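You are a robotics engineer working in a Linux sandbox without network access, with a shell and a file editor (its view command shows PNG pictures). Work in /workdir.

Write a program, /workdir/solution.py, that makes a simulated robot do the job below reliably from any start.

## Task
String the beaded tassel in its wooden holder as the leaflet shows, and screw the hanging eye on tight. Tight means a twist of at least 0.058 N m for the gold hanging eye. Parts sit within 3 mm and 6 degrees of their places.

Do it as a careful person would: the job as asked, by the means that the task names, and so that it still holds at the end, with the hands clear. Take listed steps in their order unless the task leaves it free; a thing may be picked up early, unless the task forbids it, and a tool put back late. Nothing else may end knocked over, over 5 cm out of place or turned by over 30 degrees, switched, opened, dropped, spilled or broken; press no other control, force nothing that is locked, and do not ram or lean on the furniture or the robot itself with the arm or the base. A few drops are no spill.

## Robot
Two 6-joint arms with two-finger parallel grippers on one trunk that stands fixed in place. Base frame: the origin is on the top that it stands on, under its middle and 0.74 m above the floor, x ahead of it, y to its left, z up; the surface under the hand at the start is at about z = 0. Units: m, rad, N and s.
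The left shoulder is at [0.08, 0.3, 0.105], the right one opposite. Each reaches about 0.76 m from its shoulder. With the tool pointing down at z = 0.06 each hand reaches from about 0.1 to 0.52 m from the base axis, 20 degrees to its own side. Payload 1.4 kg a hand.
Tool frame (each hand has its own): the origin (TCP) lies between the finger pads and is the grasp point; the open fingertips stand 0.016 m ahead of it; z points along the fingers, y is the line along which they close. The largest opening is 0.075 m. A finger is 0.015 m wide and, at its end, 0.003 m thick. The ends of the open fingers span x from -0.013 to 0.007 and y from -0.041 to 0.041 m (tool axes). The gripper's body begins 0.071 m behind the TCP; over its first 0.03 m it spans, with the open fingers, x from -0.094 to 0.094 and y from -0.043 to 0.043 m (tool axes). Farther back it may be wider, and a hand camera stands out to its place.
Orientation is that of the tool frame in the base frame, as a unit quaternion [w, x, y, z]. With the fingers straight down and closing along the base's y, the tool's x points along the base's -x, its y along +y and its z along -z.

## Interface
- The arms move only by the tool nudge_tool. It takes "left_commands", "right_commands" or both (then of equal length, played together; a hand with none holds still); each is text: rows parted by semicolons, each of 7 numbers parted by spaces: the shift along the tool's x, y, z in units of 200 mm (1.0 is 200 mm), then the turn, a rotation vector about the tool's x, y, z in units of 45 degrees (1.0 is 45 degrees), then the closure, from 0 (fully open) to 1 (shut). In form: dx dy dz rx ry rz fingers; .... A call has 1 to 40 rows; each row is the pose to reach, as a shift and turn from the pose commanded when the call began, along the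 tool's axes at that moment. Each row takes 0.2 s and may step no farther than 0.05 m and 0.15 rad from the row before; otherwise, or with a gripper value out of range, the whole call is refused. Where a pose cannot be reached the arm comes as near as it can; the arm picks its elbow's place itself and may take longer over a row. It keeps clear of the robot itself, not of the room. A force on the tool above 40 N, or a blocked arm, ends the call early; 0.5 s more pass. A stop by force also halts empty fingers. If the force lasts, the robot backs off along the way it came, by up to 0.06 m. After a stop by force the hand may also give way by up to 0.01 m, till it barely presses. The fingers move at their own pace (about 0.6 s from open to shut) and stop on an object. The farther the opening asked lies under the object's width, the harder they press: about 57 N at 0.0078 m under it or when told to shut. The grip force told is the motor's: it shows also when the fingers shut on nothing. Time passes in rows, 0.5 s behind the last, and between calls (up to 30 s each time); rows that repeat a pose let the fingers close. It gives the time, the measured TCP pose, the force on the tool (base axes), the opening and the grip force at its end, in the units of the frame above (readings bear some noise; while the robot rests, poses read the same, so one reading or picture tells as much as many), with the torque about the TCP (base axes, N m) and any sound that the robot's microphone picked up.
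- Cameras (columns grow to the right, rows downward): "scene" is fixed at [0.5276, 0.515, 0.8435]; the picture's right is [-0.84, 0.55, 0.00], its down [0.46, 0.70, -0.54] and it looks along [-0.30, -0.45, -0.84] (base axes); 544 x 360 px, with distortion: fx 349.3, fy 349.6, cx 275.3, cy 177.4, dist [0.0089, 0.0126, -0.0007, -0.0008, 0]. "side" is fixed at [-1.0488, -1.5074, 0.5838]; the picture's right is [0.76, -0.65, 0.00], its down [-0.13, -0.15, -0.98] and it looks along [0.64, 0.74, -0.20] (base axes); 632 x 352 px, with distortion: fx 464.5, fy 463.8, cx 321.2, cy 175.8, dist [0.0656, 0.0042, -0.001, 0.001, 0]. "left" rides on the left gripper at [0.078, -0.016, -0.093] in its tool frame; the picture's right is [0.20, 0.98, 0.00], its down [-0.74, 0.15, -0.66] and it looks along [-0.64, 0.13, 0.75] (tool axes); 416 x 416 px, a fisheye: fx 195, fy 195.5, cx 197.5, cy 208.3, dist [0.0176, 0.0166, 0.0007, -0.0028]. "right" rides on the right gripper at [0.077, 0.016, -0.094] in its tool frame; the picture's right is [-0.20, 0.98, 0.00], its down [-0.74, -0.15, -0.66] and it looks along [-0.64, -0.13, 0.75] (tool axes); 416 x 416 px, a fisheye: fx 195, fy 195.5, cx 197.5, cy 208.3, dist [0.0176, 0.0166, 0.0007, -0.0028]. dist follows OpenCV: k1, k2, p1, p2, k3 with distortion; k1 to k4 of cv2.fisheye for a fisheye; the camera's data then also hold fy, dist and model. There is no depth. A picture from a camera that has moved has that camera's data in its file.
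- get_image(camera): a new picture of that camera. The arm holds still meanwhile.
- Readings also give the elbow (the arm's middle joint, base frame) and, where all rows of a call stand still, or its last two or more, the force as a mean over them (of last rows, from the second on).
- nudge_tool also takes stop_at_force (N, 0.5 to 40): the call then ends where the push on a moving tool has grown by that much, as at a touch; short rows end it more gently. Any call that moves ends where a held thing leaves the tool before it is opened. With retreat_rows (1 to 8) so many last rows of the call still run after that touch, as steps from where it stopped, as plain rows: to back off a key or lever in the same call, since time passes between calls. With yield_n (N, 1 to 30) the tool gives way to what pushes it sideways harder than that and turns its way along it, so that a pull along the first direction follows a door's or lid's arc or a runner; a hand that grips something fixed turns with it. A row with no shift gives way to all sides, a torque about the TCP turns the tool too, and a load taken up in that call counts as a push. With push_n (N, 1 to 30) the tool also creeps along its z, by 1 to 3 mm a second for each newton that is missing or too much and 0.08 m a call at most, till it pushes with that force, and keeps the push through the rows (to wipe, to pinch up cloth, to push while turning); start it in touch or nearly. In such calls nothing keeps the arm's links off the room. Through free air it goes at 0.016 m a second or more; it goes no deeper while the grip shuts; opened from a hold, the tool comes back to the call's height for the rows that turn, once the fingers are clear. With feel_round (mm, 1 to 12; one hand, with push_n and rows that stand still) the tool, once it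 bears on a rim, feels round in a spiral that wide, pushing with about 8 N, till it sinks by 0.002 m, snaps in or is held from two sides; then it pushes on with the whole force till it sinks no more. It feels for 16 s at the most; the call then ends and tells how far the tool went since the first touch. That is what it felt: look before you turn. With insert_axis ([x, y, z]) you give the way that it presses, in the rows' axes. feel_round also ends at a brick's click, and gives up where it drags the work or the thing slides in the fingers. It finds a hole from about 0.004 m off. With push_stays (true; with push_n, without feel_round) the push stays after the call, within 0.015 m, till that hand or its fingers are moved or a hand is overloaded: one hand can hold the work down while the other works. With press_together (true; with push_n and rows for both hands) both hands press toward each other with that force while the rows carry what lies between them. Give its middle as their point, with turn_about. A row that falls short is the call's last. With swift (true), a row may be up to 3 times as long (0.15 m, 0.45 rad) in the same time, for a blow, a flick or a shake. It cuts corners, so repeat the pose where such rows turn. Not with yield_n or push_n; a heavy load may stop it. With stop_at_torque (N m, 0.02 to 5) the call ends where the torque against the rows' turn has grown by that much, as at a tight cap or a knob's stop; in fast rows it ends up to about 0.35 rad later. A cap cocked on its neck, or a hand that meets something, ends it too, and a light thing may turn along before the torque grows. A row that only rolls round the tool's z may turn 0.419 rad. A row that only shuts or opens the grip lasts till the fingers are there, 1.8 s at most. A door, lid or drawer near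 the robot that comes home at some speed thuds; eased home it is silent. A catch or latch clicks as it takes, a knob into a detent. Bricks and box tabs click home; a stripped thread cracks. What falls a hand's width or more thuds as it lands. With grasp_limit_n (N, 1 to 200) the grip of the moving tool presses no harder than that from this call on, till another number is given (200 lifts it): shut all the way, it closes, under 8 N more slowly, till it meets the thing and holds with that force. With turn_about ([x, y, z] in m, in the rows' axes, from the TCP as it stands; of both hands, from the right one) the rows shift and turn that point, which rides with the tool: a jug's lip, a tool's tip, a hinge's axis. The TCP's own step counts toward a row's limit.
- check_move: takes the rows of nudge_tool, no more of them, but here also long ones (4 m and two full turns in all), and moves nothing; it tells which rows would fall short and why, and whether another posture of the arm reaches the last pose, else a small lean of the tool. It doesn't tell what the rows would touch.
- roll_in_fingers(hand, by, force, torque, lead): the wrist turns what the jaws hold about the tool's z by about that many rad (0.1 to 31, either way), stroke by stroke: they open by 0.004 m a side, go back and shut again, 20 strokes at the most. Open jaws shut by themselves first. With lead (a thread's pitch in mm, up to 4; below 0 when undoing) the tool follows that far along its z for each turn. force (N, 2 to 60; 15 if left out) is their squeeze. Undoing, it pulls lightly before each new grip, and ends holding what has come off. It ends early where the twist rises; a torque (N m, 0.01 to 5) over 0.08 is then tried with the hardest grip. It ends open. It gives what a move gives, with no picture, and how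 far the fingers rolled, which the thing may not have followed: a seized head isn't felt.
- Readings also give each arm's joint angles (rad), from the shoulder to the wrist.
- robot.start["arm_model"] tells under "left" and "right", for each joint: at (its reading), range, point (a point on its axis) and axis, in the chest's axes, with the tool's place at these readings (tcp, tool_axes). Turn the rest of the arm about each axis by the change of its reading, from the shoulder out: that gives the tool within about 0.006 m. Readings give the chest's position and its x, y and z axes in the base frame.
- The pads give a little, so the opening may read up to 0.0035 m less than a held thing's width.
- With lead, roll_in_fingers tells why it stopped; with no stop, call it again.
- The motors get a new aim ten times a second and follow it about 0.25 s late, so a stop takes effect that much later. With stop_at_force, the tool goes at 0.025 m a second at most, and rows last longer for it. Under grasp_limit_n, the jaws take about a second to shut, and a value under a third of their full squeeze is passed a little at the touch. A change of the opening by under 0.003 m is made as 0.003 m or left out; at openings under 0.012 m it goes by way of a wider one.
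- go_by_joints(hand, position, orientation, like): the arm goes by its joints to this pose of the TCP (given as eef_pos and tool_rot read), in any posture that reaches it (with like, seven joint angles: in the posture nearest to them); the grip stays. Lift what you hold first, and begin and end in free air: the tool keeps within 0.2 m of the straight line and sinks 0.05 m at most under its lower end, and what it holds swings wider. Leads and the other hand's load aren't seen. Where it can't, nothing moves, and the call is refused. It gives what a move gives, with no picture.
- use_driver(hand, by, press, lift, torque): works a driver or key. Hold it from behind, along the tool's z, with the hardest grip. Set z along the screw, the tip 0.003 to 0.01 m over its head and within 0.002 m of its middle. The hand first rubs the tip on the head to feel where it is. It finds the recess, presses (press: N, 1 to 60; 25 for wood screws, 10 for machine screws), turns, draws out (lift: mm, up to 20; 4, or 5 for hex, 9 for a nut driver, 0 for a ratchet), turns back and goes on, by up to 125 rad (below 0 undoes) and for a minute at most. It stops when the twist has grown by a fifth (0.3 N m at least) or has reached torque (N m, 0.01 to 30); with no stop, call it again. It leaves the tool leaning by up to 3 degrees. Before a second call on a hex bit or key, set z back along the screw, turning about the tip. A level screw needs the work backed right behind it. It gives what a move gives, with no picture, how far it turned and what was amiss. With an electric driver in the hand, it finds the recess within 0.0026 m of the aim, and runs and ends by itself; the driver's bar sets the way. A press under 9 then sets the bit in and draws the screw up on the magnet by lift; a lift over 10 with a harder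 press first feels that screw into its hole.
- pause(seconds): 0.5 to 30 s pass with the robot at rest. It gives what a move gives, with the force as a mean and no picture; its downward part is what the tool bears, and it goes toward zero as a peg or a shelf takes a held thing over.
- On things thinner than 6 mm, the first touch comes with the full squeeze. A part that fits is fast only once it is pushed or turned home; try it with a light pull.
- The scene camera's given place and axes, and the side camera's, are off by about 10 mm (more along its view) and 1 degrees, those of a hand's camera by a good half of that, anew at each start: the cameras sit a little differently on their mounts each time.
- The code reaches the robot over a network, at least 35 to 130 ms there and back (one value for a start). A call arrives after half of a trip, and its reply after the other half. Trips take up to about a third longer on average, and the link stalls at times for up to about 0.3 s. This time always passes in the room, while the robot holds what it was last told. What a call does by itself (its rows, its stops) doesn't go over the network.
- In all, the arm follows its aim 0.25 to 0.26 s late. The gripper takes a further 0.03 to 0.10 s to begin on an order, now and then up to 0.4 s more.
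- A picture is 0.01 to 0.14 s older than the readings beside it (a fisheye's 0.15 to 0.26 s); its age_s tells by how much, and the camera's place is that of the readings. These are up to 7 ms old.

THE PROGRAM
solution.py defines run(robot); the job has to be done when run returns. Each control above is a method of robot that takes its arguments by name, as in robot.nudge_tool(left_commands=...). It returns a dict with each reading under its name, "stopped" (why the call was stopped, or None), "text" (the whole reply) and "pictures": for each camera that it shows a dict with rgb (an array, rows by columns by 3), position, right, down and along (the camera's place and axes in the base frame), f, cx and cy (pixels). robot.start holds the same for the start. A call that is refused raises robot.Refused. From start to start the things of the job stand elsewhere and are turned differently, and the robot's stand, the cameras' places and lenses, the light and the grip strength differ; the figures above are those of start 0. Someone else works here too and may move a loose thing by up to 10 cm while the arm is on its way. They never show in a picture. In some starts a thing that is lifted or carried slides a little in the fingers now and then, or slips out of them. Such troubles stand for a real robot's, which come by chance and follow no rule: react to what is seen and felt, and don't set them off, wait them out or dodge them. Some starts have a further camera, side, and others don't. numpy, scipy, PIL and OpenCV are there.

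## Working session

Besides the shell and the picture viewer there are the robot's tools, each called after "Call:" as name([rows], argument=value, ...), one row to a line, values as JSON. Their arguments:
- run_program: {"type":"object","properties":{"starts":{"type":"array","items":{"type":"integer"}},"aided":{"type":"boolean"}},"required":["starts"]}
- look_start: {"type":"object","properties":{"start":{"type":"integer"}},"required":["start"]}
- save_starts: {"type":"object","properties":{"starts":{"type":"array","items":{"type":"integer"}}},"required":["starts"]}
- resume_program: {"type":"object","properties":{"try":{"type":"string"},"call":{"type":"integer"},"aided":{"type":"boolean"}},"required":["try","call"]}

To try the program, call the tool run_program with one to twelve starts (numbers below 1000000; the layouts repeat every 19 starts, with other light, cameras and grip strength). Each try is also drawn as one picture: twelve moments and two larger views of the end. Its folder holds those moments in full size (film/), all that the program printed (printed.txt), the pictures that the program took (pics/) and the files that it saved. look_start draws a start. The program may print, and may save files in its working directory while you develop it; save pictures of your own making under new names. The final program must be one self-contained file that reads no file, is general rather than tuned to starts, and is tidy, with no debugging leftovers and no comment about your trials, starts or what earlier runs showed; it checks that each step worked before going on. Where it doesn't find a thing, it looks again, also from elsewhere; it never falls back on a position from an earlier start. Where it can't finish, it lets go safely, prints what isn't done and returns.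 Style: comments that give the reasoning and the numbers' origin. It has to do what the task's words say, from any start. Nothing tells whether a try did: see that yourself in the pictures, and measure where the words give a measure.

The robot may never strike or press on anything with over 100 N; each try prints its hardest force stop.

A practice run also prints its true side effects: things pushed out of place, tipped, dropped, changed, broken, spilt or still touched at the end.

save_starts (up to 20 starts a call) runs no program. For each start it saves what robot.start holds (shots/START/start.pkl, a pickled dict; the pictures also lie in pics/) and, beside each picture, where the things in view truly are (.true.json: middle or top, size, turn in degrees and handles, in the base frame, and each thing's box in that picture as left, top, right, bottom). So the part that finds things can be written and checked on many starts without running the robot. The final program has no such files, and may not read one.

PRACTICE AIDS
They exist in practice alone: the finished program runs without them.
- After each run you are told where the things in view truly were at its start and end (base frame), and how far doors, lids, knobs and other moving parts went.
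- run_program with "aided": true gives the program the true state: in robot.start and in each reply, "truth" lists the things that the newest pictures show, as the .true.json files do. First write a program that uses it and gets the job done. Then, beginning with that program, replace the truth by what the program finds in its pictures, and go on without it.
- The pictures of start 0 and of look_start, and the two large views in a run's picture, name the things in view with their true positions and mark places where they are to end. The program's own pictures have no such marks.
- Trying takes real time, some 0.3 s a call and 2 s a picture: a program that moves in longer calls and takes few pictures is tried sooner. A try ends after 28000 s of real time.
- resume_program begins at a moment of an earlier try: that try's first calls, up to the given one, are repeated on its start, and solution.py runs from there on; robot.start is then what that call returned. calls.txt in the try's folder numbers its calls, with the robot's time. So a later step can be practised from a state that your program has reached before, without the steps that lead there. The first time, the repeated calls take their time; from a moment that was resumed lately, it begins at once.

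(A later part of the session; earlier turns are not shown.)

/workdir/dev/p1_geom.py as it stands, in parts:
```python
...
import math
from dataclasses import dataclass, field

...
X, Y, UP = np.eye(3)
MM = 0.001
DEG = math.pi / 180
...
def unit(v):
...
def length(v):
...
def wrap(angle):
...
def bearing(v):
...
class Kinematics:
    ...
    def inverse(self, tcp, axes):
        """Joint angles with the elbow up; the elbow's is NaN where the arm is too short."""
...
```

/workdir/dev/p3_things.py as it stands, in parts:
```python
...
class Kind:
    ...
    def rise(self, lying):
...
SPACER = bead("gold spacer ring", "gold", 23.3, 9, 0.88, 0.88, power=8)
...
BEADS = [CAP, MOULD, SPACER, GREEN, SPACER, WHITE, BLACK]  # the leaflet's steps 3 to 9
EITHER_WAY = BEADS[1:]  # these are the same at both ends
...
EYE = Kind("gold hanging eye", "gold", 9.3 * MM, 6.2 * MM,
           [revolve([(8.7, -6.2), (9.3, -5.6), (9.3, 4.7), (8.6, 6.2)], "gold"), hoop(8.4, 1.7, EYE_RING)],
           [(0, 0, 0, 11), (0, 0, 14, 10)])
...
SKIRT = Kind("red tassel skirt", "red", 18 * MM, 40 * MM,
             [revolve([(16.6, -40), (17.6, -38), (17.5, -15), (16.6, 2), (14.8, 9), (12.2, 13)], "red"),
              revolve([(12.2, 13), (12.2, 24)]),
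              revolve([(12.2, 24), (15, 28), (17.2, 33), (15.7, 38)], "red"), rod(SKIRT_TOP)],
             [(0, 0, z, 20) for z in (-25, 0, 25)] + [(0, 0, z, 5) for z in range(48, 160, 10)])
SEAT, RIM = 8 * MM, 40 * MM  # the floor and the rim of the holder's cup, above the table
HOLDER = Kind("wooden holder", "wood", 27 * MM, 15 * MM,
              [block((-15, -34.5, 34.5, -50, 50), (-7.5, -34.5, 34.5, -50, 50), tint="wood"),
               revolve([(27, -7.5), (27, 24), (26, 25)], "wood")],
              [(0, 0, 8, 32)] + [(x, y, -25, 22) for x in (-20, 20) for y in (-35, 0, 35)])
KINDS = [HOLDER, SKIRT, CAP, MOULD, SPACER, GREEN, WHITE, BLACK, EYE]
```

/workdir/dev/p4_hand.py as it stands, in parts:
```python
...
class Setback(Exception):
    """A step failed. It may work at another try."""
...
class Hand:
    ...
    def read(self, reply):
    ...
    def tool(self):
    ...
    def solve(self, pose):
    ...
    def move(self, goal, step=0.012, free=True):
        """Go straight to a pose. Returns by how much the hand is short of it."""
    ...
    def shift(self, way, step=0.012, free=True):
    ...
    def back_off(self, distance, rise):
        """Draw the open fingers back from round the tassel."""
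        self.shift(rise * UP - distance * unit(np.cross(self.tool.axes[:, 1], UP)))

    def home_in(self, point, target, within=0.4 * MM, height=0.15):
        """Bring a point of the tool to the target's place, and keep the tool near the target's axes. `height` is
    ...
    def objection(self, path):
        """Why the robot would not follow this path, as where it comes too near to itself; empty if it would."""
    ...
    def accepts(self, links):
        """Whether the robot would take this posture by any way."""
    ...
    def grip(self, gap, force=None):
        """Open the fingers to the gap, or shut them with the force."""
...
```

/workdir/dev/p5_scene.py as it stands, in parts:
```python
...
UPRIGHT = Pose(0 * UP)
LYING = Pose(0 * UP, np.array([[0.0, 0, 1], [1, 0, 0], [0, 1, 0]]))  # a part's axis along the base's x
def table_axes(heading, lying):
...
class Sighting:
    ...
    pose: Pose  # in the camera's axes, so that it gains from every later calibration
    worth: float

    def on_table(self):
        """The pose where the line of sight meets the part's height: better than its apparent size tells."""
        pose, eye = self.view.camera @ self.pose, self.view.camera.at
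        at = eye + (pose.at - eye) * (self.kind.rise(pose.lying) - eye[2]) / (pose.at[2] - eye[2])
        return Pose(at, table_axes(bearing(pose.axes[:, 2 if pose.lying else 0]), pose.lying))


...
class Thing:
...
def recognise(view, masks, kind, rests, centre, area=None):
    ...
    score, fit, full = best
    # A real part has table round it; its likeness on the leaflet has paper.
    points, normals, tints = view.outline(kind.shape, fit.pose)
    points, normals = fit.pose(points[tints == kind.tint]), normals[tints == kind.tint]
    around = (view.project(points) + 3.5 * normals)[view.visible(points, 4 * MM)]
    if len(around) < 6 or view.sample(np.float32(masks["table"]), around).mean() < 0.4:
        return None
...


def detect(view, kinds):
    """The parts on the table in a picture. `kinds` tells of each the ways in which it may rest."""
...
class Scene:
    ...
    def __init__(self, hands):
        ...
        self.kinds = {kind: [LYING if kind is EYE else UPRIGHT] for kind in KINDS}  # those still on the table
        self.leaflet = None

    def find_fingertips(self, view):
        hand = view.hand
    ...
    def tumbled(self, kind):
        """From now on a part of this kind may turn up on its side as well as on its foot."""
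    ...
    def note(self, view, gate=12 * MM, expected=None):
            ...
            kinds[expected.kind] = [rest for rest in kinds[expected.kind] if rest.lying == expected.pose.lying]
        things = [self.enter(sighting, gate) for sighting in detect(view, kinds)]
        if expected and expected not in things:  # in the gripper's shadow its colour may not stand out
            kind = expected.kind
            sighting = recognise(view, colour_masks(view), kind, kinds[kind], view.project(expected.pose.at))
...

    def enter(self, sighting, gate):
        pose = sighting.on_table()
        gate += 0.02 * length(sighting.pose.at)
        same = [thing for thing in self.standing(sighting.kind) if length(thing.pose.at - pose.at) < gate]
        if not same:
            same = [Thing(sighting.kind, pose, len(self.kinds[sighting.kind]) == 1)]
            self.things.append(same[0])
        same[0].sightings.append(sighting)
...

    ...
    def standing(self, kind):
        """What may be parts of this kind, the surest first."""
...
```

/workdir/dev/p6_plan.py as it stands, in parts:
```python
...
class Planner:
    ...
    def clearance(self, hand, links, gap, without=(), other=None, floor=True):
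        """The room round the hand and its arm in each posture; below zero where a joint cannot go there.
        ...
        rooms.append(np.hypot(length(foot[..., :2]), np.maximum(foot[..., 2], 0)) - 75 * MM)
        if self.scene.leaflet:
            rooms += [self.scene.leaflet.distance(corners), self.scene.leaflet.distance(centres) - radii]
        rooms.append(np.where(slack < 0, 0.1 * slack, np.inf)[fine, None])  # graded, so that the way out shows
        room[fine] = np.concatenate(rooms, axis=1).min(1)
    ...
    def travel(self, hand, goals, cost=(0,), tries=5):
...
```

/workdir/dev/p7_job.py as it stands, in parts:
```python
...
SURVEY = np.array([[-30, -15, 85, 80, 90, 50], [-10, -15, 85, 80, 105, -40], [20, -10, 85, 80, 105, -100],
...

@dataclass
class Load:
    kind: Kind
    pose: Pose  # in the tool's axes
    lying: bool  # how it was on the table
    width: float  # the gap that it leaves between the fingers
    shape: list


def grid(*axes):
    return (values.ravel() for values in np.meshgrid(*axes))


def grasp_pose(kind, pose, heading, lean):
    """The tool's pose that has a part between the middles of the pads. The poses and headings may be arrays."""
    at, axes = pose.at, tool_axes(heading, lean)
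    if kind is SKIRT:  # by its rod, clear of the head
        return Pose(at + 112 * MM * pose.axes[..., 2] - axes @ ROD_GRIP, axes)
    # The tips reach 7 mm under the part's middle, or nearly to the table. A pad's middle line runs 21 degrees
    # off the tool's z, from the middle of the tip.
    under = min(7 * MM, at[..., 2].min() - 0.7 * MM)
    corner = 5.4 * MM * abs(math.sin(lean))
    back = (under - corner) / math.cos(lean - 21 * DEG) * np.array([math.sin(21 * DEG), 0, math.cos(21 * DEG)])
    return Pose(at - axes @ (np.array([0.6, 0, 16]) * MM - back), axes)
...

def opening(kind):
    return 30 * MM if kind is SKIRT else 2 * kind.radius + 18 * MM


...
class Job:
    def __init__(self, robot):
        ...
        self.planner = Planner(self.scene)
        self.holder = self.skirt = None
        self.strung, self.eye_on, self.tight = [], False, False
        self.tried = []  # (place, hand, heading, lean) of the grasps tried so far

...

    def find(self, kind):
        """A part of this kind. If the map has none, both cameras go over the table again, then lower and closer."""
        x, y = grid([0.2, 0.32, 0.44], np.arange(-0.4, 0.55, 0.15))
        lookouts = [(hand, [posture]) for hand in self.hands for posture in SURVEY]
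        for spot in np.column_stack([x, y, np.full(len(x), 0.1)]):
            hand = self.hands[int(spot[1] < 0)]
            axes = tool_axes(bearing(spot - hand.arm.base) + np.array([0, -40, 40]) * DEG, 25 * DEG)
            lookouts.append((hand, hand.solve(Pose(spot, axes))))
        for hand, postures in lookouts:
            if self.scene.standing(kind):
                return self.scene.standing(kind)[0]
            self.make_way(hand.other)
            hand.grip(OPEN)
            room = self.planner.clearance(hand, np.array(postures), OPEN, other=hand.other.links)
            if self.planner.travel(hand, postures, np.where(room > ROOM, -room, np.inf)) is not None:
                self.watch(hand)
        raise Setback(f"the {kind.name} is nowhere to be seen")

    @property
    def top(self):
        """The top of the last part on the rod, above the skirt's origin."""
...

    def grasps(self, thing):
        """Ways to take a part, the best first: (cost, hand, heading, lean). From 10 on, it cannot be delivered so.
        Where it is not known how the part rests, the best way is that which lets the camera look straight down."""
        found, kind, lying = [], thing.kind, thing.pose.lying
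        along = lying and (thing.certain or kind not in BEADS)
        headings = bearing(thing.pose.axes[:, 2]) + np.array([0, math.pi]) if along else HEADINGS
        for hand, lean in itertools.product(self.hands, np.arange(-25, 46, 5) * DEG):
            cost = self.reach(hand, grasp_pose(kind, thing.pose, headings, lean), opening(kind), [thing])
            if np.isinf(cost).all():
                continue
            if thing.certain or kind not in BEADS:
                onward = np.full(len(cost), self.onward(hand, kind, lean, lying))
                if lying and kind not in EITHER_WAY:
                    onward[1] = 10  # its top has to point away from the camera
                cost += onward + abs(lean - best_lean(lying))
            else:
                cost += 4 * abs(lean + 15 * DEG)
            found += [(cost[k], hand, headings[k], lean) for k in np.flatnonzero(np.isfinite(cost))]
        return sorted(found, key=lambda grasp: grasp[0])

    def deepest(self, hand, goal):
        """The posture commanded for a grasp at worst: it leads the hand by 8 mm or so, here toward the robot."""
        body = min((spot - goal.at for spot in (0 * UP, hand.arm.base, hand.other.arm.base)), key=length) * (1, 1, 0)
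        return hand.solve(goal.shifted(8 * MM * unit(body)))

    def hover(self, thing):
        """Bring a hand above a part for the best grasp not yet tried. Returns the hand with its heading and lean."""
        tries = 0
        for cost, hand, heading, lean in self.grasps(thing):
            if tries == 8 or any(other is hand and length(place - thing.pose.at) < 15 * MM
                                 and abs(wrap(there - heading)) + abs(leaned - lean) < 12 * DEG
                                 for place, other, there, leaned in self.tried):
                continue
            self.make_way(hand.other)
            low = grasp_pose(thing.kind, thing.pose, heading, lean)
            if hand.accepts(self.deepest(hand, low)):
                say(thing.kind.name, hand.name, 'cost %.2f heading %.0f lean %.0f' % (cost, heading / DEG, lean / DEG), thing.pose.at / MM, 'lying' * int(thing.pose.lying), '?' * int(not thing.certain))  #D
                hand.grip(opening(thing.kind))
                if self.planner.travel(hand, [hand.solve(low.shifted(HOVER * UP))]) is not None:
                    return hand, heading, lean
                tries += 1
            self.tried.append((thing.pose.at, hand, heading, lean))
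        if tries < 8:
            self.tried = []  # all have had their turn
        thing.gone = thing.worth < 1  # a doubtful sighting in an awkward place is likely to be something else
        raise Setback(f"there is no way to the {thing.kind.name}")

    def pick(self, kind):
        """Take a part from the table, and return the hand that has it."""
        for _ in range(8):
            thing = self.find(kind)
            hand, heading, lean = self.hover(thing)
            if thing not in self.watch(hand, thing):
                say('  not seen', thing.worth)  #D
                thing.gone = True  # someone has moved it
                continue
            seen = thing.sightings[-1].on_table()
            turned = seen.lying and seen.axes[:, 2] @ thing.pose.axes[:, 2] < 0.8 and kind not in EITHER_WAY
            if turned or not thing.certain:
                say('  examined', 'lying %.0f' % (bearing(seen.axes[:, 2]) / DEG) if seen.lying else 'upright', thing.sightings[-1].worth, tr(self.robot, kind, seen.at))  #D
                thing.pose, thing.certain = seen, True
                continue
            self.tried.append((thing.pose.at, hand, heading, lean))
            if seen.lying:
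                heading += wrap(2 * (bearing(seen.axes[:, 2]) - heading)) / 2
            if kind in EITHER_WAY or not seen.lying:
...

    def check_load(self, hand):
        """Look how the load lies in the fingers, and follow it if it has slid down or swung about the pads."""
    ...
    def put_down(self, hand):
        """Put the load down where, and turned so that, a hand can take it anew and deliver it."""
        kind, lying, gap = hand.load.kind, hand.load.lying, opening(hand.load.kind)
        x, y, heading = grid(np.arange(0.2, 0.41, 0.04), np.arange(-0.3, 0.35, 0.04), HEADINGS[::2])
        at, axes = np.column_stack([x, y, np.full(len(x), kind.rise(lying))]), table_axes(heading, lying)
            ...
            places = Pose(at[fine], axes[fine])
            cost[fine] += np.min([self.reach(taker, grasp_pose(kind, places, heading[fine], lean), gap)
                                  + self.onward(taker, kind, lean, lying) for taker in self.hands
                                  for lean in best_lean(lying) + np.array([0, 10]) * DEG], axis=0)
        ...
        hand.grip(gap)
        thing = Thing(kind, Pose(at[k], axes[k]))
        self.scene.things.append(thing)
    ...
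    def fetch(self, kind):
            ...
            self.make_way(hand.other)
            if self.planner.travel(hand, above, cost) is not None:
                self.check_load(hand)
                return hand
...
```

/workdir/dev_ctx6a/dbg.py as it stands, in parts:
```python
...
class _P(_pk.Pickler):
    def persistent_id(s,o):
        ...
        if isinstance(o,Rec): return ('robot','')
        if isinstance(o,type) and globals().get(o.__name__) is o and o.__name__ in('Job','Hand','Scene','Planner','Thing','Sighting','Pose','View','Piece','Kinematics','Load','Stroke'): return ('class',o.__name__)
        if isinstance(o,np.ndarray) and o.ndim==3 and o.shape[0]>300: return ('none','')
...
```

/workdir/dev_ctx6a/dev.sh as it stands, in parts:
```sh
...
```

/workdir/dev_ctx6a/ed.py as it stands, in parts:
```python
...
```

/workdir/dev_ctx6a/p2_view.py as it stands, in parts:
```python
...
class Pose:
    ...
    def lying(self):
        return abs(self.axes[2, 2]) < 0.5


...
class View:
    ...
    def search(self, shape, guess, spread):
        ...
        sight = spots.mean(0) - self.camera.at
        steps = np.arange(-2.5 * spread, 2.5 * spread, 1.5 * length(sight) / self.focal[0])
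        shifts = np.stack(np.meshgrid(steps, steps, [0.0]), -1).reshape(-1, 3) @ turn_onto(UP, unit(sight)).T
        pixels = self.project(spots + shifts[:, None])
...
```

```bash
cd /workdir/dev; tail -32 ../runs/042_start24/log.txt | cut -c1-220; tail -25 ../runs/042_start24/printed.txt | cut -c1-200; tail -12 ../runs/042_start24/calls.txt | cut -c1-200; ls ../runs/042_start24/
```

```text
stroke 0 eye [0.315, 0.053, 0.218] 1 sk 0.108 119.0 rel -103 (array([0.05]), 'open 0.04', 0.018, array([313. ,  46.1, 206.3]))
   sight 0 0.65/1.00 [-2.26  0.14 -0.48] [-1.53  2.12]
stroke 1 eye [0.313, 0.051, 0.218] 1 sk 0.108 120.0 rel 149 (array([0.06]), 'open 0.01', 0.0185, array([310.7,  46.2, 205.9]))
   sight 0 0.77/1.00 [-1.2   5.7  -1.08] [-2.06  4.19]
stroke 2 eye [0.31, 0.051, 0.218] 2 sk 0.108 120.0 rel 38 (array([0.04]), 'open 0.04', 0.0182, array([309.5,  51.9, 204.8]))
   sight 0 0.76/1.00 [-1.38 -3.13  0.73] [-2.56  2.86]
stroke 3 eye [0.311, 0.052, 0.218] 2 sk 0.108 121.0 rel -70 (array([0.01]), 'open 0.02', 0.0182, array([308.1,  48.8, 205.5]))
stroke 4 eye [0.31, 0.052, 0.218] 2 sk 0.108 122.0 rel -180 (array([0.04]), 'open 0.03', 0.0185, array([307.5,  48.5, 205.4]))
stroke 5 eye [0.31, 0.053, 0.217] 2 sk 0.108 123.0 rel 71 (array([0.04]), 'open 0.02', 0.018, array([307.3,  47.3, 205.6]))
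stroke 6 eye [0.31, 0.052, 0.217] 2 sk 0.108 124.0 rel -33 (array([0.05]), 'open 0.04', 0.0182, array([307.1,  48.2, 205.3]))
   sight 0 0.75/1.00 [ 0.53 -5.13  1.58] [-2.59  1.27]
stroke 7 eye [0.313, 0.053, 0.217] 1 sk 0.108 125.0 rel -142 (array([0.05]), 'open 0.01', 0.0185, array([307.6,  43.1, 206.8]))
   sight 0 0.77/1.00 [1.23 2.56 0.38] [-2.18  1.85]
stroke 8 eye [0.312, 0.052, 0.216] 2 sk 0.108 126.0 rel 108 (array([0.03]), 'open 0.00', 0.018, array([308.8,  45.7, 207.2]))
   sight 0 0.79/1.00 [-0.63  2.98 -1.54] [-2.39  3.06]
stroke 9 eye [0.309, 0.051, 0.216] 2 sk 0.108 126.0 rel 4 (array([0.04]), 'open 0.01', 0.0185, array([308.2,  48.7, 205.7]))
stroke 10 eye [0.311, 0.052, 0.216] 2 sk 0.108 127.0 rel -102 (array([0.04]), 'open 0.03', 0.0182, array([306.5,  48. , 205.2]))
   sight 0 0.78/1.00 [ 1.23 -2.46  0.83] [-2.55  1.57]
stroke 11 eye [0.312, 0.053, 0.216] 2 sk 0.108 128.0 rel 150 (array([0.02]), 'open 0.03', 0.0182, array([307.7,  45.5, 206. ]))
   sight 0 0.81/1.00 [-0.28  3.82 -0.83] [-2.14  3.06]
stroke 12 eye [0.309, 0.051, 0.216] 2 sk 0.108 128.0 rel 47 (array([-0.]), 'open 0.02', 0.0185, array([307.5,  49.4, 205.2]))
   sight 0 0.80/1.00 [-0.44 -3.87  0.77] [-2.71  1.49]
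stroke 13 eye [0.311, 0.049, 0.215] 2 sk 0.108 128.0 rel -58 (array([0.06]), 'open 0.05', 0.0182, array([307. ,  45.5, 205.9]))
stroke 14 eye [0.311, 0.052, 0.215] 2 sk 0.108 128.0 rel -164 (array([0.01]), 'open 0.03', 0.018, array([307.5,  45.2, 205.7]))
   sight 0 0.83/1.00 [1.1  1.95 0.39] [-2.07  1.64]
stroke 15 eye [0.312, 0.052, 0.215] 2 sk 0.107 128.0 rel 99 (array([0.05]), 'open 0.03', 0.018, array([308.6,  47.2, 206.1]))
stroke 16 eye [0.312, 0.053, 0.215] 2 sk 0.108 129.0 rel -3 (array([0.02]), 'open 0.03', 0.0182, array([308.1,  47.2, 205.3]))
stroke 17 eye [0.312, 0.052, 0.215] 2 sk 0.107 131.0 rel -106 (array([0.04]), 'open 0.03', 0.0182, array([308.8,  48.4, 205.4]))
stroke 18 eye [0.31, 0.052, 0.215] 2 sk 0.108 132.0 rel 149 (array([0.03]), 'open 0.02', 0.018, array([308. ,  48.7, 205.1]))
stroke 19 eye [0.31, 0.051, 0.215] 2 sk 0.108 133.0 rel 48 (array([0.06]), 'open 0.03', 0.0182, array([307.7,  48.3, 205.8]))
stroke 20 eye [0.307, 0.05, 0.214] 3 sk 0.108 133.0 rel -24 (array([0.16]), 'open 0.06', 0.0177, array([307.2,  48.7, 205.5]))
stroke 21 eye [0.309, 0.046, 0.215] 3 sk 0.108 133.0 rel -38 (array([0.27]), 'open 0.01', 0.0177, array([305.5,  48.5, 205.3]))
    ~~~~~~~~~~~~^^
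  File "solution.py", line 1765, in assemble
    step()
    ~~~~^^
  File "solution.py", line 1715, in tighten_eye
    self.check_eye()
    ~~~~~~~~~~~~~~^^
  File "solution.py", line 1635, in check_eye
    if not self.inspect():
           ~~~~~~~~~~~~^^
  File "solution.py", line 1581, in inspect
    margins = self.margin(self.hands[0]) + self.margin(self.hands[1])
              ~~~~~~~~~~~^^^^^^^^^^^^^^^
  File "solution.py", line 1572, in margin
    whole = view.fit(stack, self.tip, 5 * MM, 1.5 * DEG)
  File "solution.py", line 366, in fit
    total[:3], reaches = self.search(shape, guess, np.max(shift)), (5, 4, 3, 2, 2)
                         ~~~~~~~~~~~^^^^^^^^^^^^^^^^^^^^^^^^^^^^^
  File "solution.py", line 355, in search
    change = self.sample(self.image, pixels - 1.5 * normals) - self.sample(self.image, pixels + 1.5 * normals)
             ~~~~~~~~~~~^^^^^^^^^^^^^^^^^^^^^^^^^^^^^^^^^^^^
  File "solution.py", line 287, in sample
    values = cv2.remap(plane, grid, None, cv2.INTER_CUBIC, borderMode=cv2.BORDER_REPLICATE)
cv2.error: OpenCV(4.12.0) /io/opencv/modules/imgproc/src/imgwarp.cpp:1713: error: (-215:Assertion failed) dst.cols < SHRT_MAX && dst.rows < SHRT_MAX && src.cols < SHRT_MAX && src.rows < SHRT_MAX in fu

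642 885.6 s get_image
643 886.7 s nudge_tool
644 887.7 s nudge_tool
645 889.2 s nudge_tool
646 890.8 s nudge_tool
647 892.2 s nudge_tool
648 892.4 s get_image
649 893.8 s nudge_tool
650 895.4 s nudge_tool
651 896.9 s nudge_tool
652 898.7 s nudge_tool
653 898.8 s get_image
calls.txt
film
film.png
log.txt
pics
printed.txt
solution.py
state_0.pkl
state_118.pkl
state_155.pkl
state_207.pkl
state_252.pkl
state_299.pkl
state_30.pkl
state_345.pkl
state_389.pkl
state_434.pkl
state_462.pkl
state_69.pkl
```

```bash
cd /workdir/runs; for d in 03[4-9]_* 04*_*; do grep -H -B3 -A4 "slipped" $d/log.txt 2>/dev/null | grep -v "fingers\|inspect" | cut -c1-190; done | grep -i "slipped\|examined\|heading" | sed 's/log.txt//' | head -90
```

```text
034_start1/:SETBACK [227] the gold spacer ring slipped out of the left hand
034_start1/-gold spacer ring left cost 0.11 heading -10 lean 25
034_start3/:SETBACK [292] the black bead slipped out of the right hand
034_start3/-black bead right cost 0.17 heading 60 lean 25
040_start6/-gold hanging eye right cost 0.37 heading -22 lean -10 [ 174.08 -156.21    9.3 ] lying 
040_start6/:SETBACK [408] the gold hanging eye slipped out of the right hand
040_start6/-gold hanging eye left cost 0.12 heading -80 lean 25 [ 150.15 -136.17    6.2 ]  ?
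040_start6/-  examined upright 0.5062759354652129 TRUE [0.147, -0.136, 0.016] tilt 0 yaw 22.0
040_start6/-gold hanging eye left cost 0.13 heading -80 lean 25 [ 152.82 -135.59    6.2 ]  
041_start13/:SETBACK [246] the green bead slipped out of the right hand
041_start13/-green bead left cost 0.81 heading 80 lean -15 [310.71 184.55  14.1 ] lying ?
041_start13/-  examined upright 0.9564335546123743 TRUE [0.322, 0.187, 0.011] tilt 0 yaw -31.0
041_start13/-green bead right cost 0.53 heading 70 lean 30 [313.53 184.92  10.5 ]  
042_start25/:Setback: the gold spacer ring slipped out of the left hand
042_start25/-gold spacer ring left cost 0.11 heading 20 lean 25 [429.76 444.32   4.5 ]  
042_start25/:Setback: the gold spacer ring slipped out of the left hand
042_start25/-gold spacer ring left cost 0.63 heading 120 lean -15 [437.6  381.02  11.65] lying ?
042_start25/-  examined upright 0.8426979217039069 TRUE [0.446, 0.379, 0.005] tilt 0 yaw 173.0
042_start25/-gold spacer ring left cost 0.19 heading 10 lean 25 [444.07 382.82   4.5 ]  
```

```bash
cd /workdir/dev; ls ../runs/042_start24/pics | tail -8; cat > t_x.py <<'E'
from dv import *
fs=sorted(glob.glob('/workdir/runs/042_start24/pics/*.png'))[-3:]
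ims=[np.array(Image.open(f).convert('RGB')) for f in fs]
print(fs,[i.shape for i in ims])
sheet(ims,'/workdir/v/a.png',3)
E
PYTHONPATH=.:$PYTHONPATH python3 t_x.py; grep -n "plan\|hold \|gap" ../runs/042_start24/log.txt | tail -8 | cut -c1-200
```

```text
685_scene.json
685_scene.png
687_right.json
687_right.png
693_scene.json
693_scene.png
698_left.json
698_left.png
['/workdir/runs/042_start24/pics/687_right.png', '/workdir/runs/042_start24/pics/693_scene.png', '/workdir/runs/042_start24/pics/698_left.png'] [(416, 416, 3), (360, 544, 3), (416, 416, 3)]
174:   load [405] 1.00/0.42 [-0.17 -1.28 -0.21] gap 0.0 TRUE [0.415, -0.001, 0.055] tilt 90 yaw 168.0 expected [412.48 -13.28  54.17]
175:   load [409] 1.00/0.43 [-0.41 -0.9  -2.03] gap 0.0 TRUE [0.313, 0.049, 0.231] tilt 2 yaw 126.0 expected [311.53  46.88 223.81]
195:  plan left -6.657784486024675 -119.99999999999999 100.0 -10.000000000000002
196:   hold 0.86/0.90 [-25.57 -42.53 -16.18] [-2.9  0.4 -0.3]
197:   hold 0.62/0.65 [2.72 0.73 4.98] [ 2.5  0.7 -0.3]
198:   hold 0.60/0.64 [1.63 1.25 0.77] [-0.9 -0.6 -1.5]
199:   hold 0.65/0.68 [ 0.06  0.09 -0.15] [ 1.1 -0.8 -1. ]
200:   gap 30.5
```

View /workdir/v/a.png

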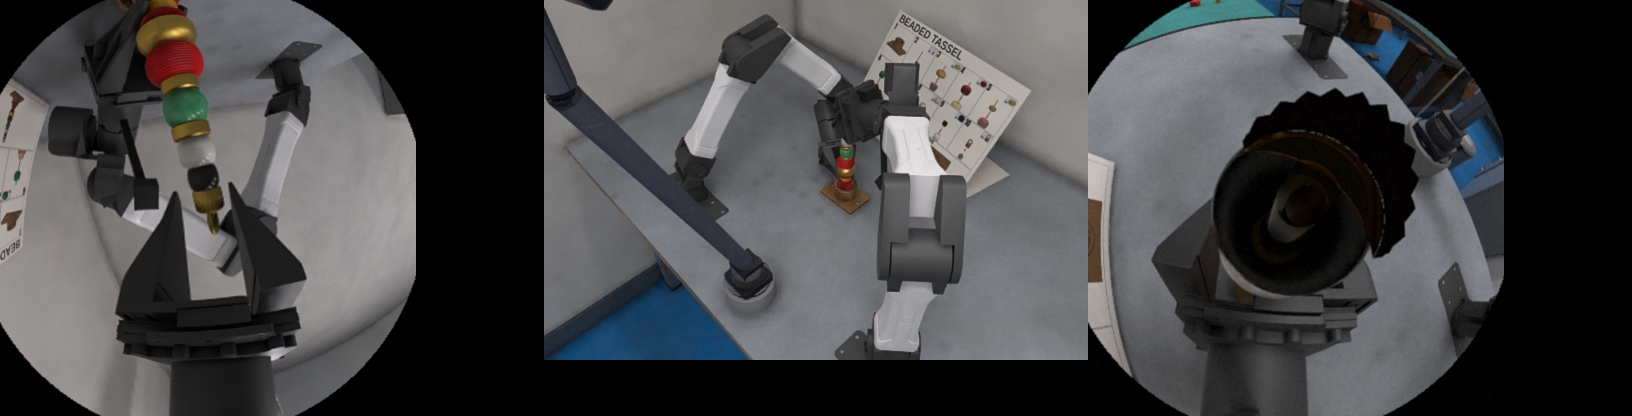

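```bash
cd /workdir/dev
cat > /tmp/e.py <<'E'
from ed import *
sub('p4_hand.py','''        self.shift(rise * UP - distance * unit(np.cross(self.tool.axes[:, 1], UP)))
''','''        ahead = unit(np.cross(self.tool.axes[:, 1], UP))
        self.shift(rise * UP - distance * ahead * np.sign(ahead @ self.tool.axes[:, 2]))
''')
sub('p2_view.py','''1.5 * length(sight) / self.focal[0])
''','''max(1.5 * length(sight) / self.focal[0], spread / 12))
''')
E
PYTHONPATH=.:$PYTHONPATH python3 /tmp/e.py
cat > t_x.py <<'E'
from dv import *
d,H,V=replay('042_start25',False)
V=[v for v in V if v.n>337][:14]
print([(v.n,v.hand.name) for v in V])
P=Pose(np.array([.270,.153,.0116]),table_axes(60*DEG,True))
ims=[]
for v in V:
    if v.visible(P.at[None])[0]: ims.append(show(v,[P.at],P.at,50,4)); print(v.n)
sheet(ims[:8],'/workdir/v/a.png',4)
E
PYTHONPATH=.:$PYTHONPATH python3 t_x.py
```

```text
[(346, 'left'), (349, 'left'), (356, 'left'), (361, 'left'), (366, 'left'), (371, 'left'), (376, 'left'), (382, 'left'), (387, 'left'), (392, 'left'), (397, 'left'), (402, 'left'), (408, 'left'), (413, 'left')]
346
349
356
376
382
402
408
```

View /workdir/v/a.png

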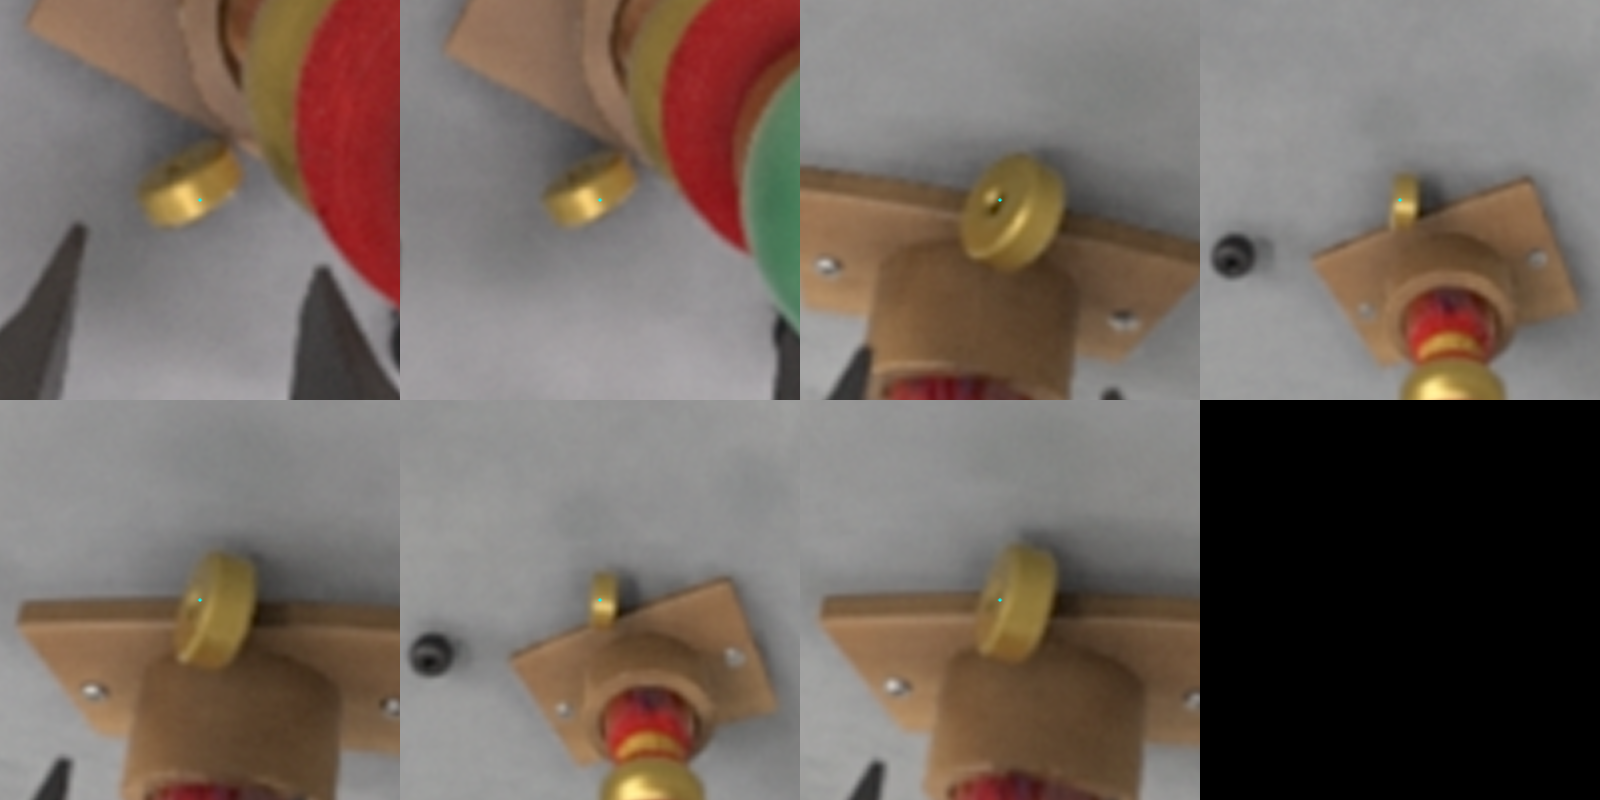

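```bash
cd /workdir/dev; rm -rf ../dev_ctx7a; cp -r /workdir/dev ../dev_ctx7a; cat > /tmp/e.py <<'E'
from ed import *
sub('p2_view.py','''        return abs(self.axes[2, 2]) < 0.5
''','''        return bool(abs(self.axes[..., 2, 2]).max() < 0.5)
''')
sub('p3_things.py','''SEAT, RIM = 8 * MM, 40 * MM  # the floor and the rim of the holder's cup, above the table
''','''PLATE, SEAT, RIM = 7.5 * MM, 8 * MM, 40 * MM  # the holder's plate, and the floor and rim of its cup, above the table
''')
sub('p3_things.py','''              [(0, 0, 8, 32)] + [(x, y, -25, 22) for x in (-20, 20) for y in (-35, 0, 35)])
''','''              [(0, 0, 8, 32)])
''')
sub('p5_scene.py','''    worth: float

    def on_table(self):''','''    worth: float
    floor: float = 0.0  # the height of what the part rests on

    def on_table(self):''')
sub('p5_scene.py','''        at = eye + (pose.at - eye) * (self.kind.rise(pose.lying) - eye[2]) / (pose.at[2] - eye[2])
''','''        at = eye + (pose.at - eye) * (self.floor + self.kind.rise(pose.lying) - eye[2]) / (pose.at[2] - eye[2])
''')
sub('p5_scene.py','''    # A real part has table round it; its likeness on the leaflet has paper.
''','''    # A real part has the table round it, or the holder; its likeness on the leaflet has paper.
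    ground = masks["table"] if kind in (HOLDER, SKIRT) else masks["table"] | masks["wood"]
''')
sub('p5_scene.py','np.float32(masks["table"]), around','np.float32(ground), around')
sub('p5_scene.py','''        self.leaflet = None

''','''        self.holder = self.leaflet = None

''')
sub('p5_scene.py','''        pose = sighting.on_table()
        gate += 0.02 * length(sighting.pose.at)
        same = [thing for thing in self.standing(sighting.kind) if length(thing.pose.at - pose.at) < gate]
        if not same:
            same = [Thing(sighting.kind, pose, len(self.kinds[sighting.kind]) == 1)]
''','''        tumbled = len(self.kinds[sighting.kind]) > 1
        if tumbled:  # it may have landed on the holder's plate
            spot = replace(sighting, floor=PLATE).on_table().at * (1, 1, 0) + PLATE / 2 * UP
            sighting.floor = PLATE * (HOLDER.shape[0].distance(self.holder.pose.local(spot)) < 0)
        pose = sighting.on_table()
        gate += 0.02 * length(sighting.pose.at)
        same = [thing for thing in self.standing(sighting.kind) if length(thing.pose.at - pose.at) < gate]
        if not same:
            same = [Thing(sighting.kind, pose, not tumbled)]
''')
sub('p1_geom.py','import dataclass, field','import dataclass, field, replace')
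sub('p6_plan.py','''        if self.scene.leaflet:
            rooms += [self.scene.leaflet.distance(corners), self.scene.leaflet.distance(centres) - radii]
''','''        fixtures = [(UPRIGHT, self.scene.leaflet)] * (self.scene.leaflet is not None)
        if self.scene.holder not in (None, *without):  # its plate is set lower, as the fingertips may come close to it
            fixtures.append((self.scene.holder.pose.shifted(-4 * MM * UP), HOLDER.shape[0]))
        for pose, piece in fixtures:
            rooms += [piece.distance(pose.local(corners)), piece.distance(pose.local(centres)) - radii]
''')
f='p7_job.py'
s=open(f).read()
s=s.replace('self.holder = self.skirt = None','self.skirt = None').replace('self.holder','self.scene.holder')
open(f,'w').write(s)
sub(f,'''@dataclass
class Load:
    kind: Kind
    pose: Pose  # in the tool's axes
    lying: bool  # how it was on the table
    width: float  # the gap that it leaves between the fingers
    shape: list
''','''@dataclass
class Grasp:
    cost: float
    hand: Hand
    place: np.ndarray
    heading: float
    lean: float
    askew: bool  # not square to the part's axis: good only for carrying it out of a tight spot

    def like(self, other):
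        return (self.hand is other.hand and length(self.place - other.place) < 15 * MM
                and abs(wrap(self.heading - other.heading)) + abs(self.lean - other.lean) < 12 * DEG)


@dataclass
class Load:
    kind: Kind
    pose: Pose  # in the tool's axes
    lying: bool  # how it was on the table
    askew: bool
    width: float  # the gap that it leaves between the fingers
    shape: list
''')
sub(f,'''    # The tips reach 7 mm under the part's middle, or nearly to the table. A pad's middle line runs 21 degrees
    # off the tool's z, from the middle of the tip.
    under = min(7 * MM, at[..., 2].min() - 0.7 * MM)
''','''    # The tips reach 7 mm under the part's middle, or nearly to the table. A pad's middle line runs 21 degrees
    # off the tool's z, from the middle of the tip.
    under = min(7 * MM, kind.rise(pose.lying) - 0.7 * MM)
''')
sub(f,'''def opening(kind):
    return 30 * MM if kind is SKIRT else 2 * kind.radius + 18 * MM
''','''def opening(kind, askew=False):
    """9 mm to spare on either side; the eye's ring reaches 24 mm from its barrel's middle."""
    return 30 * MM if kind is SKIRT else 60 * MM if kind is EYE and askew else 2 * kind.radius + 18 * MM
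''')
sub(f,"self.tried = []  # (place, hand, heading, lean) of the grasps tried so far","self.tried = []  # grasps")
cut(f,'    def grasps(self, thing):','    def deepest(','''    def grasps(self, thing):
        """Ways to take a part, the best first. From a cost of 10 on, it has to be put down and taken anew.
        Where it is not known how a bead rests, the best way is that which lets the camera look straight down."""
        found, kind, lying = [], thing.kind, thing.pose.lying
        known, choices = thing.certain or kind not in BEADS, [(HEADINGS, False)]
        if known and lying:
            along = bearing(thing.pose.axes[:, 2]) + np.array([0, math.pi])
            choices = [(along, False)] + [(HEADINGS, True)] * (kind is not SKIRT)
        for hand, lean, (headings, askew) in itertools.product(self.hands, np.arange(-40, 51, 5) * DEG, choices):
            cost = self.reach(hand, grasp_pose(kind, thing.pose, headings, lean), opening(kind, askew), [thing])
            if np.isinf(cost).all():
                continue
            if known:
                onward = np.full(len(cost), 20.0 if askew else self.onward(hand, kind, lean, lying))
                if lying and kind not in EITHER_WAY:
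                    onward[1] = max(onward[1], 10)  # its top has to point away from the camera
                cost += onward + abs(lean - best_lean(lying))
            else:
                cost += 4 * abs(lean + 15 * DEG)
            cost += 10 * (abs(lean - 10 * DEG) > 36 * DEG)  # so steep a lean has the pads' corners only on the part
            found += [Grasp(cost[k], hand, thing.pose.at, headings[k], lean, askew)
                      for k in np.flatnonzero(np.isfinite(cost))]
        return sorted(found, key=lambda grasp: grasp.cost)

''')
cut(f,'    def hover(self, thing):','    def check_load(','''    def hover(self, thing):
        """Bring a hand above a part for the best grasp not yet tried, and return that grasp."""
        tries = 0
        for grasp in self.grasps(thing):
            if tries == 8 or any(map(grasp.like, self.tried)):
                continue
            hand, low = grasp.hand, grasp_pose(thing.kind, thing.pose, grasp.heading, grasp.lean)
            self.make_way(hand.other)
            if hand.accepts(self.deepest(hand, low)):
                say(thing.kind.name, hand.name, 'cost %.2f heading %.0f lean %.0f' % (grasp.cost, grasp.heading / DEG, grasp.lean / DEG), thing.pose.at / MM, 'lying' * thing.pose.lying, '?' * (not thing.certain), 'askew' * grasp.askew)  #D
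                hand.grip(opening(thing.kind, grasp.askew))
                if self.planner.travel(hand, [hand.solve(low.shifted(HOVER * UP))]) is not None:
                    return grasp
                tries += 1
            self.tried.append(grasp)
        if tries < 8:
            self.tried = []  # all have had their turn
        thing.gone = thing.worth < 1  # a doubtful sighting in an awkward place is likely to be something else
        raise Setback(f"there is no way to the {thing.kind.name}")

    def pick(self, kind):
        """Take a part from the table, and return the hand that has it."""
        for _ in range(8):
            thing = self.find(kind)
            grasp = self.hover(thing)
            if thing not in self.watch(grasp.hand, thing):
                say('  not seen', thing.worth)  #D
                thing.gone = True  # someone has moved it, or it is hidden from this side
                self.tried.append(grasp)
                continue
            seen = thing.sightings[-1].on_table()
            turned = seen.lying and seen.axes[:, 2] @ thing.pose.axes[:, 2] < 0.8 and kind not in EITHER_WAY
            if turned or not thing.certain:
                say('  examined', 'lying %.0f' % (bearing(seen.axes[:, 2]) / DEG) if seen.lying else 'upright', seen.at / MM, thing.sightings[-1].worth, tr(self.robot, kind, seen.at))  #D
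                thing.pose, thing.certain = seen, True
                continue
            self.tried.append(grasp)
            if self.take(thing, seen, grasp):
                return grasp.hand
        raise Setback(f"the {kind.name} could not be taken")

    def take(self, thing, seen, grasp):
        """Go down round a part where it was last seen, close the fingers and lift it. Returns whether they have it."""
        kind, hand, heading, gap = thing.kind, grasp.hand, grasp.heading, opening(thing.kind, grasp.askew)
        if seen.lying and not grasp.askew:
            heading += wrap(2 * (bearing(seen.axes[:, 2]) - heading)) / 2
        if kind in EITHER_WAY and not grasp.askew or not seen.lying:
            seen.axes = table_axes(heading, seen.lying)
        goal = grasp_pose(kind, seen, heading, grasp.lean)
        if (self.planner.clearance(hand, hand.solve(goal)[None], gap, [thing], floor=False)[0] < 0
                or hand.objection(np.linspace(hand.links, self.deepest(hand, goal), 5))):
            say('  crowded')  #D
            return False
        hand.move(goal.shifted(7 * MM * UP))
        hand.home_in(0 * UP, goal, 1 * MM)  # on the table the fingertips would stick
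        miss = hand.move(goal, 0.003, free=False)
        if length(miss) < 7 * MM:
            hand.grip(0, FULL_GRIP if kind is SKIRT else GRIP)  # the skirt would swing about a light pinch on its rod
        thing.gone = True
        say('  seen-map', (seen.at - thing.pose.at) / MM, 'miss', miss / MM, hand.force, 'gap', hand.gap / MM)  #D
        width = 3 * MM if kind is SKIRT else 2 * kind.radius  # the pads give by up to 3.5 mm
        if not (2 * MM < hand.gap < gap - 4 * MM if grasp.askew else abs(hand.gap - width) < min(width / 2, 3.5 * MM)):
            hand.grip(gap)
            hand.shift(HOVER * UP)
            self.scene.tumbled(kind)
            self.watch(hand)
            return False
        held = hand.tool.inverse() @ seen
        held.at[1] = 0  # the fingers push it to their middle
        hand.load = Load(kind, held, seen.lying, grasp.askew, hand.gap, kind.shape)
        hand.shift((60 * MM if kind is SKIRT else HOVER) * UP)
        self.check_load(hand)
        return True

''')
sub(f,'''        kind, lying, gap = hand.load.kind, hand.load.lying, opening(hand.load.kind)
''','''        kind, lying, askew = hand.load.kind, hand.load.lying, hand.load.askew
        gap = opening(kind, askew)
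''')
sub(f,'''            cost[fine] += np.min([self.reach(taker, grasp_pose(kind, places, heading[fine], lean), gap)
''','''            cost[fine] += np.min([self.reach(taker, grasp_pose(kind, places, heading[fine], lean), opening(kind))
''')
sub(f,"thing = Thing(kind, Pose(at[k], axes[k]))","thing = Thing(kind, Pose(at[k], axes[k]), not askew)")
sub(f,'''            if self.planner.travel(hand, above, cost) is not None:
''','''            if not hand.load.askew and self.planner.travel(hand, above, cost) is not None:
''')
E
PYTHONPATH=.:$PYTHONPATH python3 /tmp/e.py; grep -n "scene.holder" p7_job.py | cut -c1-170
cat > t_x.py <<'E'
from dv import *
d,H,V=replay('042_start25',False)
job=load_state('042_start25/337'); job.scene.holder=job.holder; job.tried=[]
for v in [v for v in V if v.n>337][:14]:
    f=detect(v,{SPACER:[UPRIGHT,LYING]})
    print(v.n,[(s.on_table().at/MM,s.on_table().lying,round(bearing(s.on_table().axes[:,2])/DEG),round(s.worth,2)) for s in f])
th=Thing(SPACER,Pose(np.array([.270,.153,.0116]),table_axes(60*DEG,True)))
for t in job.scene.standing(SPACER): t.gone=True
t0=time.time(); G=job.grasps(th); print(time.time()-t0,len(G))
for g in G[:20]: print(round(g.cost,2),g.hand.name,round(g.heading/DEG),round(g.lean/DEG),g.askew)
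E
PYTHONPATH=.:$PYTHONPATH python3 t_x.py
```

```text
164:        self.scene.holder = self.find(HOLDER)
202:            seated = np.array([*self.scene.holder.pose.at[:2], SEAT + SKIRT.height])
212:        room = np.minimum(*(self.planner.clearance(hand, links, gap, (self.planner, self.scene.holder), floor=False)
486:        self.observe(hand.other, self.scene.holder.pose.at + 0.04 * UP)
488:            way = self.insert(hand, HOLDER.shape, self.scene.holder.pose, (RIM - HOLDER.height) * UP, 13 * MM, 11 * MM)
574:        plans, own = [], (self.planner, self.scene.holder)
598:        holder = self.scene.holder.pose
684:        steps = [("finding the holder", None, self.survey)] * (self.scene.holder is None)
346 [(array([272.25, 157.28,  11.65]), True, 60, np.float64(0.7)), (array([ 178.97, -145.25,   11.65]), True, -59, np.float64(0.12))]
349 [(array([271.32, 157.01,  11.65]), True, -119, np.float64(0.48))]
356 [(array([273.73, 155.91,  11.65]), True, 57, np.float64(1.0))]
361 []
366 [(array([546.96, 164.11,  11.65]), True, 31, np.float64(0.12))]
371 [(array([521.75, 177.42,  11.65]), True, -112, np.float64(0.08)), (array([320.58, 121.86,   4.5 ]), False, 0, np.float64(0.07))]
376 [(array([271.26, 154.64,  11.65]), True, -116, np.float64(0.24)), (array([ 175.09, -163.48,    4.5 ]), False, 0, np.float64(0.19)), (array([567.89, 180.61,   4.5 ]), False, 0, np.float64(0.16))]
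382 [(array([274.2 , 155.84,  11.65]), True, -93, np.float64(0.76))]
387 []
392 [(array([544.93, 163.69,  11.65]), True, -89, np.float64(0.14))]
397 [(array([525.89, 174.21,  11.65]), True, 22, np.float64(0.12)), (array([322.37, 126.47,  11.65]), True, 29, np.float64(0.08))]
402 [(array([270.52, 154.25,  11.65]), True, 60, np.float64(0.28)), (array([ 173.9 , -154.17,   11.65]), True, -32, np.float64(0.13)), (array([566.78, 180.7 ,   4.5 ]), False, 0, np.float64(0.16))]
408 [(array([271.3 , 156.29,  11.65]), True, 86, np.float64(0.75))]
413 []
0.19559550285339355 27
21.83 left 0 45 True
21.86 left 0 40 True
21.91 left -10 40 True
21.92 left -20 40 True
21.97 left -10 45 True
21.99 left -20 45 True
22.06 right 0 45 True
22.08 right 0 40 True
22.09 left -160 -25 True
22.11 left 10 40 True
22.13 right 10 40 True
22.16 right 20 40 True
22.2 right 10 45 True
22.2 left 10 45 True
22.24 right 20 45 True
22.35 left 20 40 True
22.46 left 20 45 True
22.53 right -10 45 True
22.53 right -10 40 True
31.96 right 170 -30 True
```

```bash
cd /workdir/dev; cat > /tmp/e.py <<'E'
from ed import *
f='p7_job.py'
cut(f,'    def find(self, kind):','    @property\n    def top','''    def find(self, kind):
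        """A part of this kind. If the map has none for sure, the cameras go on from one lookout to the next."""
        for _ in range(len(self.lookouts)):
            if any(thing.worth > 0.4 for thing in self.scene.standing(kind)):
                break
            hand, postures = self.lookouts[0]
            self.lookouts.rotate(-1)
            self.make_way(hand.other)
            hand.grip(OPEN)
            room = self.planner.clearance(hand, postures, OPEN, other=hand.other.links)
            if self.planner.travel(hand, postures, np.where(room > ROOM, -room, np.inf)) is not None:
                self.watch(hand)
        if not self.scene.standing(kind):
            raise Setback(f"the {kind.name} is nowhere to be seen")
        return self.scene.standing(kind)[0]

''')
sub(f,'''        self.tried = []  # grasps
''','''        self.tried = []  # grasps
        self.lookouts = lookouts(self.hands)
''')
sub(f,'''def grasp_pose(kind''','''def lookouts(hands):
    """A round of the table, first from high up, then lower and closer: (hand, postures to choose from)."""
    found = collections.deque((hand, posture[None]) for hand in hands for posture in SURVEY)
    for y, x in itertools.product(np.arange(-0.4, 0.55, 0.15), (0.2, 0.32, 0.44)):
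        hand, spot = hands[int(y < 0)], np.array([x, y, 0.1])
        axes = tool_axes(bearing(spot - hand.arm.base) + np.array([0, -40, 40]) * DEG, 25 * DEG)
        found.append((hand, hand.solve(Pose(spot, axes))))
    return found


def grasp_pose(kind''')
sub('p5_scene.py','''        things = [self.enter(sighting, gate) for sighting in detect(view, kinds)]
''','''        things = [self.enter(sighting, gate) for sighting in detect(view, kinds)
                  if not self.leaflet or self.leaflet.distance(sighting.on_table().at) > 0]
''')
sub('dbg.py',"'Load','Stroke')","'Load','Stroke','Grasp')")
E
PYTHONPATH=.:$PYTHONPATH python3 /tmp/e.py
cat > e9.py <<'E'
def hook(job):
    job.scene.holder=job.holder; job.tried=[]; job.lookouts=lookouts(job.hands)
    for t in job.scene.things:
        for s in t.sightings: s.floor=0.0
    job.tight=True
E
./dev.sh 042_start25/state_337.pkl e9.py; python3 -m py_compile ../solution.py && echo ok
```

```text
ok
```

Call:
resume_program(try="042_start25", call=337, aided=true)

```text
start 25: the program ran to its end; ended at 1260 s after 924 calls; force stops 0; side effects: none; picture: runs/043_start25/film.png
truly, at the start (base frame, m): red tassel skirt middle [0.368, -0.008, 0.099], turned 8.0 degrees; gold bell cap middle [0.088, 0.069, 0.008], turned -179.0 degrees; red cord mould middle [0.326, -0.122, 0.012], turned 7.0 degrees; gold spacer ring middle [0.247, 0.178, 0.005], turned -180.0 degrees; green bead middle [0.401, 0.125, 0.011], turned 27.0 degrees; gold spacer ring middle [0.432, 0.438, 0.005], turned 158.0 degrees; white bead middle [0.484, -0.02, 0.009], turned 43.0 degrees; black bead middle [0.263, 0.073, 0.008], turned -79.0 degrees; gold hanging eye middle [0.178, -0.162, 0.009], turned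 66.0 degrees; beaded tassel leaflet middle [0.582, 0.284, 0.133], turned -88.0 degrees
truly, at the end (base frame, m): red tassel skirt middle [0.317, 0.15, 0.107], turned 45.0 degrees; gold bell cap middle [0.316, 0.15, 0.094], turned -151.0 degrees; red cord mould middle [0.317, 0.15, 0.114], turned 36.0 degrees; gold spacer ring middle [0.317, 0.15, 0.16], turned 171.0 degrees; green bead middle [0.317, 0.15, 0.145], turned 25.0 degrees; gold spacer ring middle [0.316, 0.15, 0.13], turned 124.0 degrees; white bead middle [0.316, 0.15, 0.174], turned 54.0 degrees; black bead middle [0.317, 0.15, 0.19], turned -39.0 degrees; gold hanging eye middle [0.364, -0.057, 0.009], turned 130.0 degrees; beaded tassel leaflet middle [0.582, 0.284, 0.133], turned -88.0 degrees
Setback: the eye missed the rod's end
Setback: the eye missed the rod's end
Setback: the eye missed the rod's end
Setback: the eye missed the rod's end
Setback: the eye missed the rod's end
Setback: the eye missed the rod's end
Setback: the eye missed the rod's end
Setback: the eye missed the rod's end
Setback: the eye missed the rod's end
Setback: the eye missed the rod's end
Not done: setting the eye on
```

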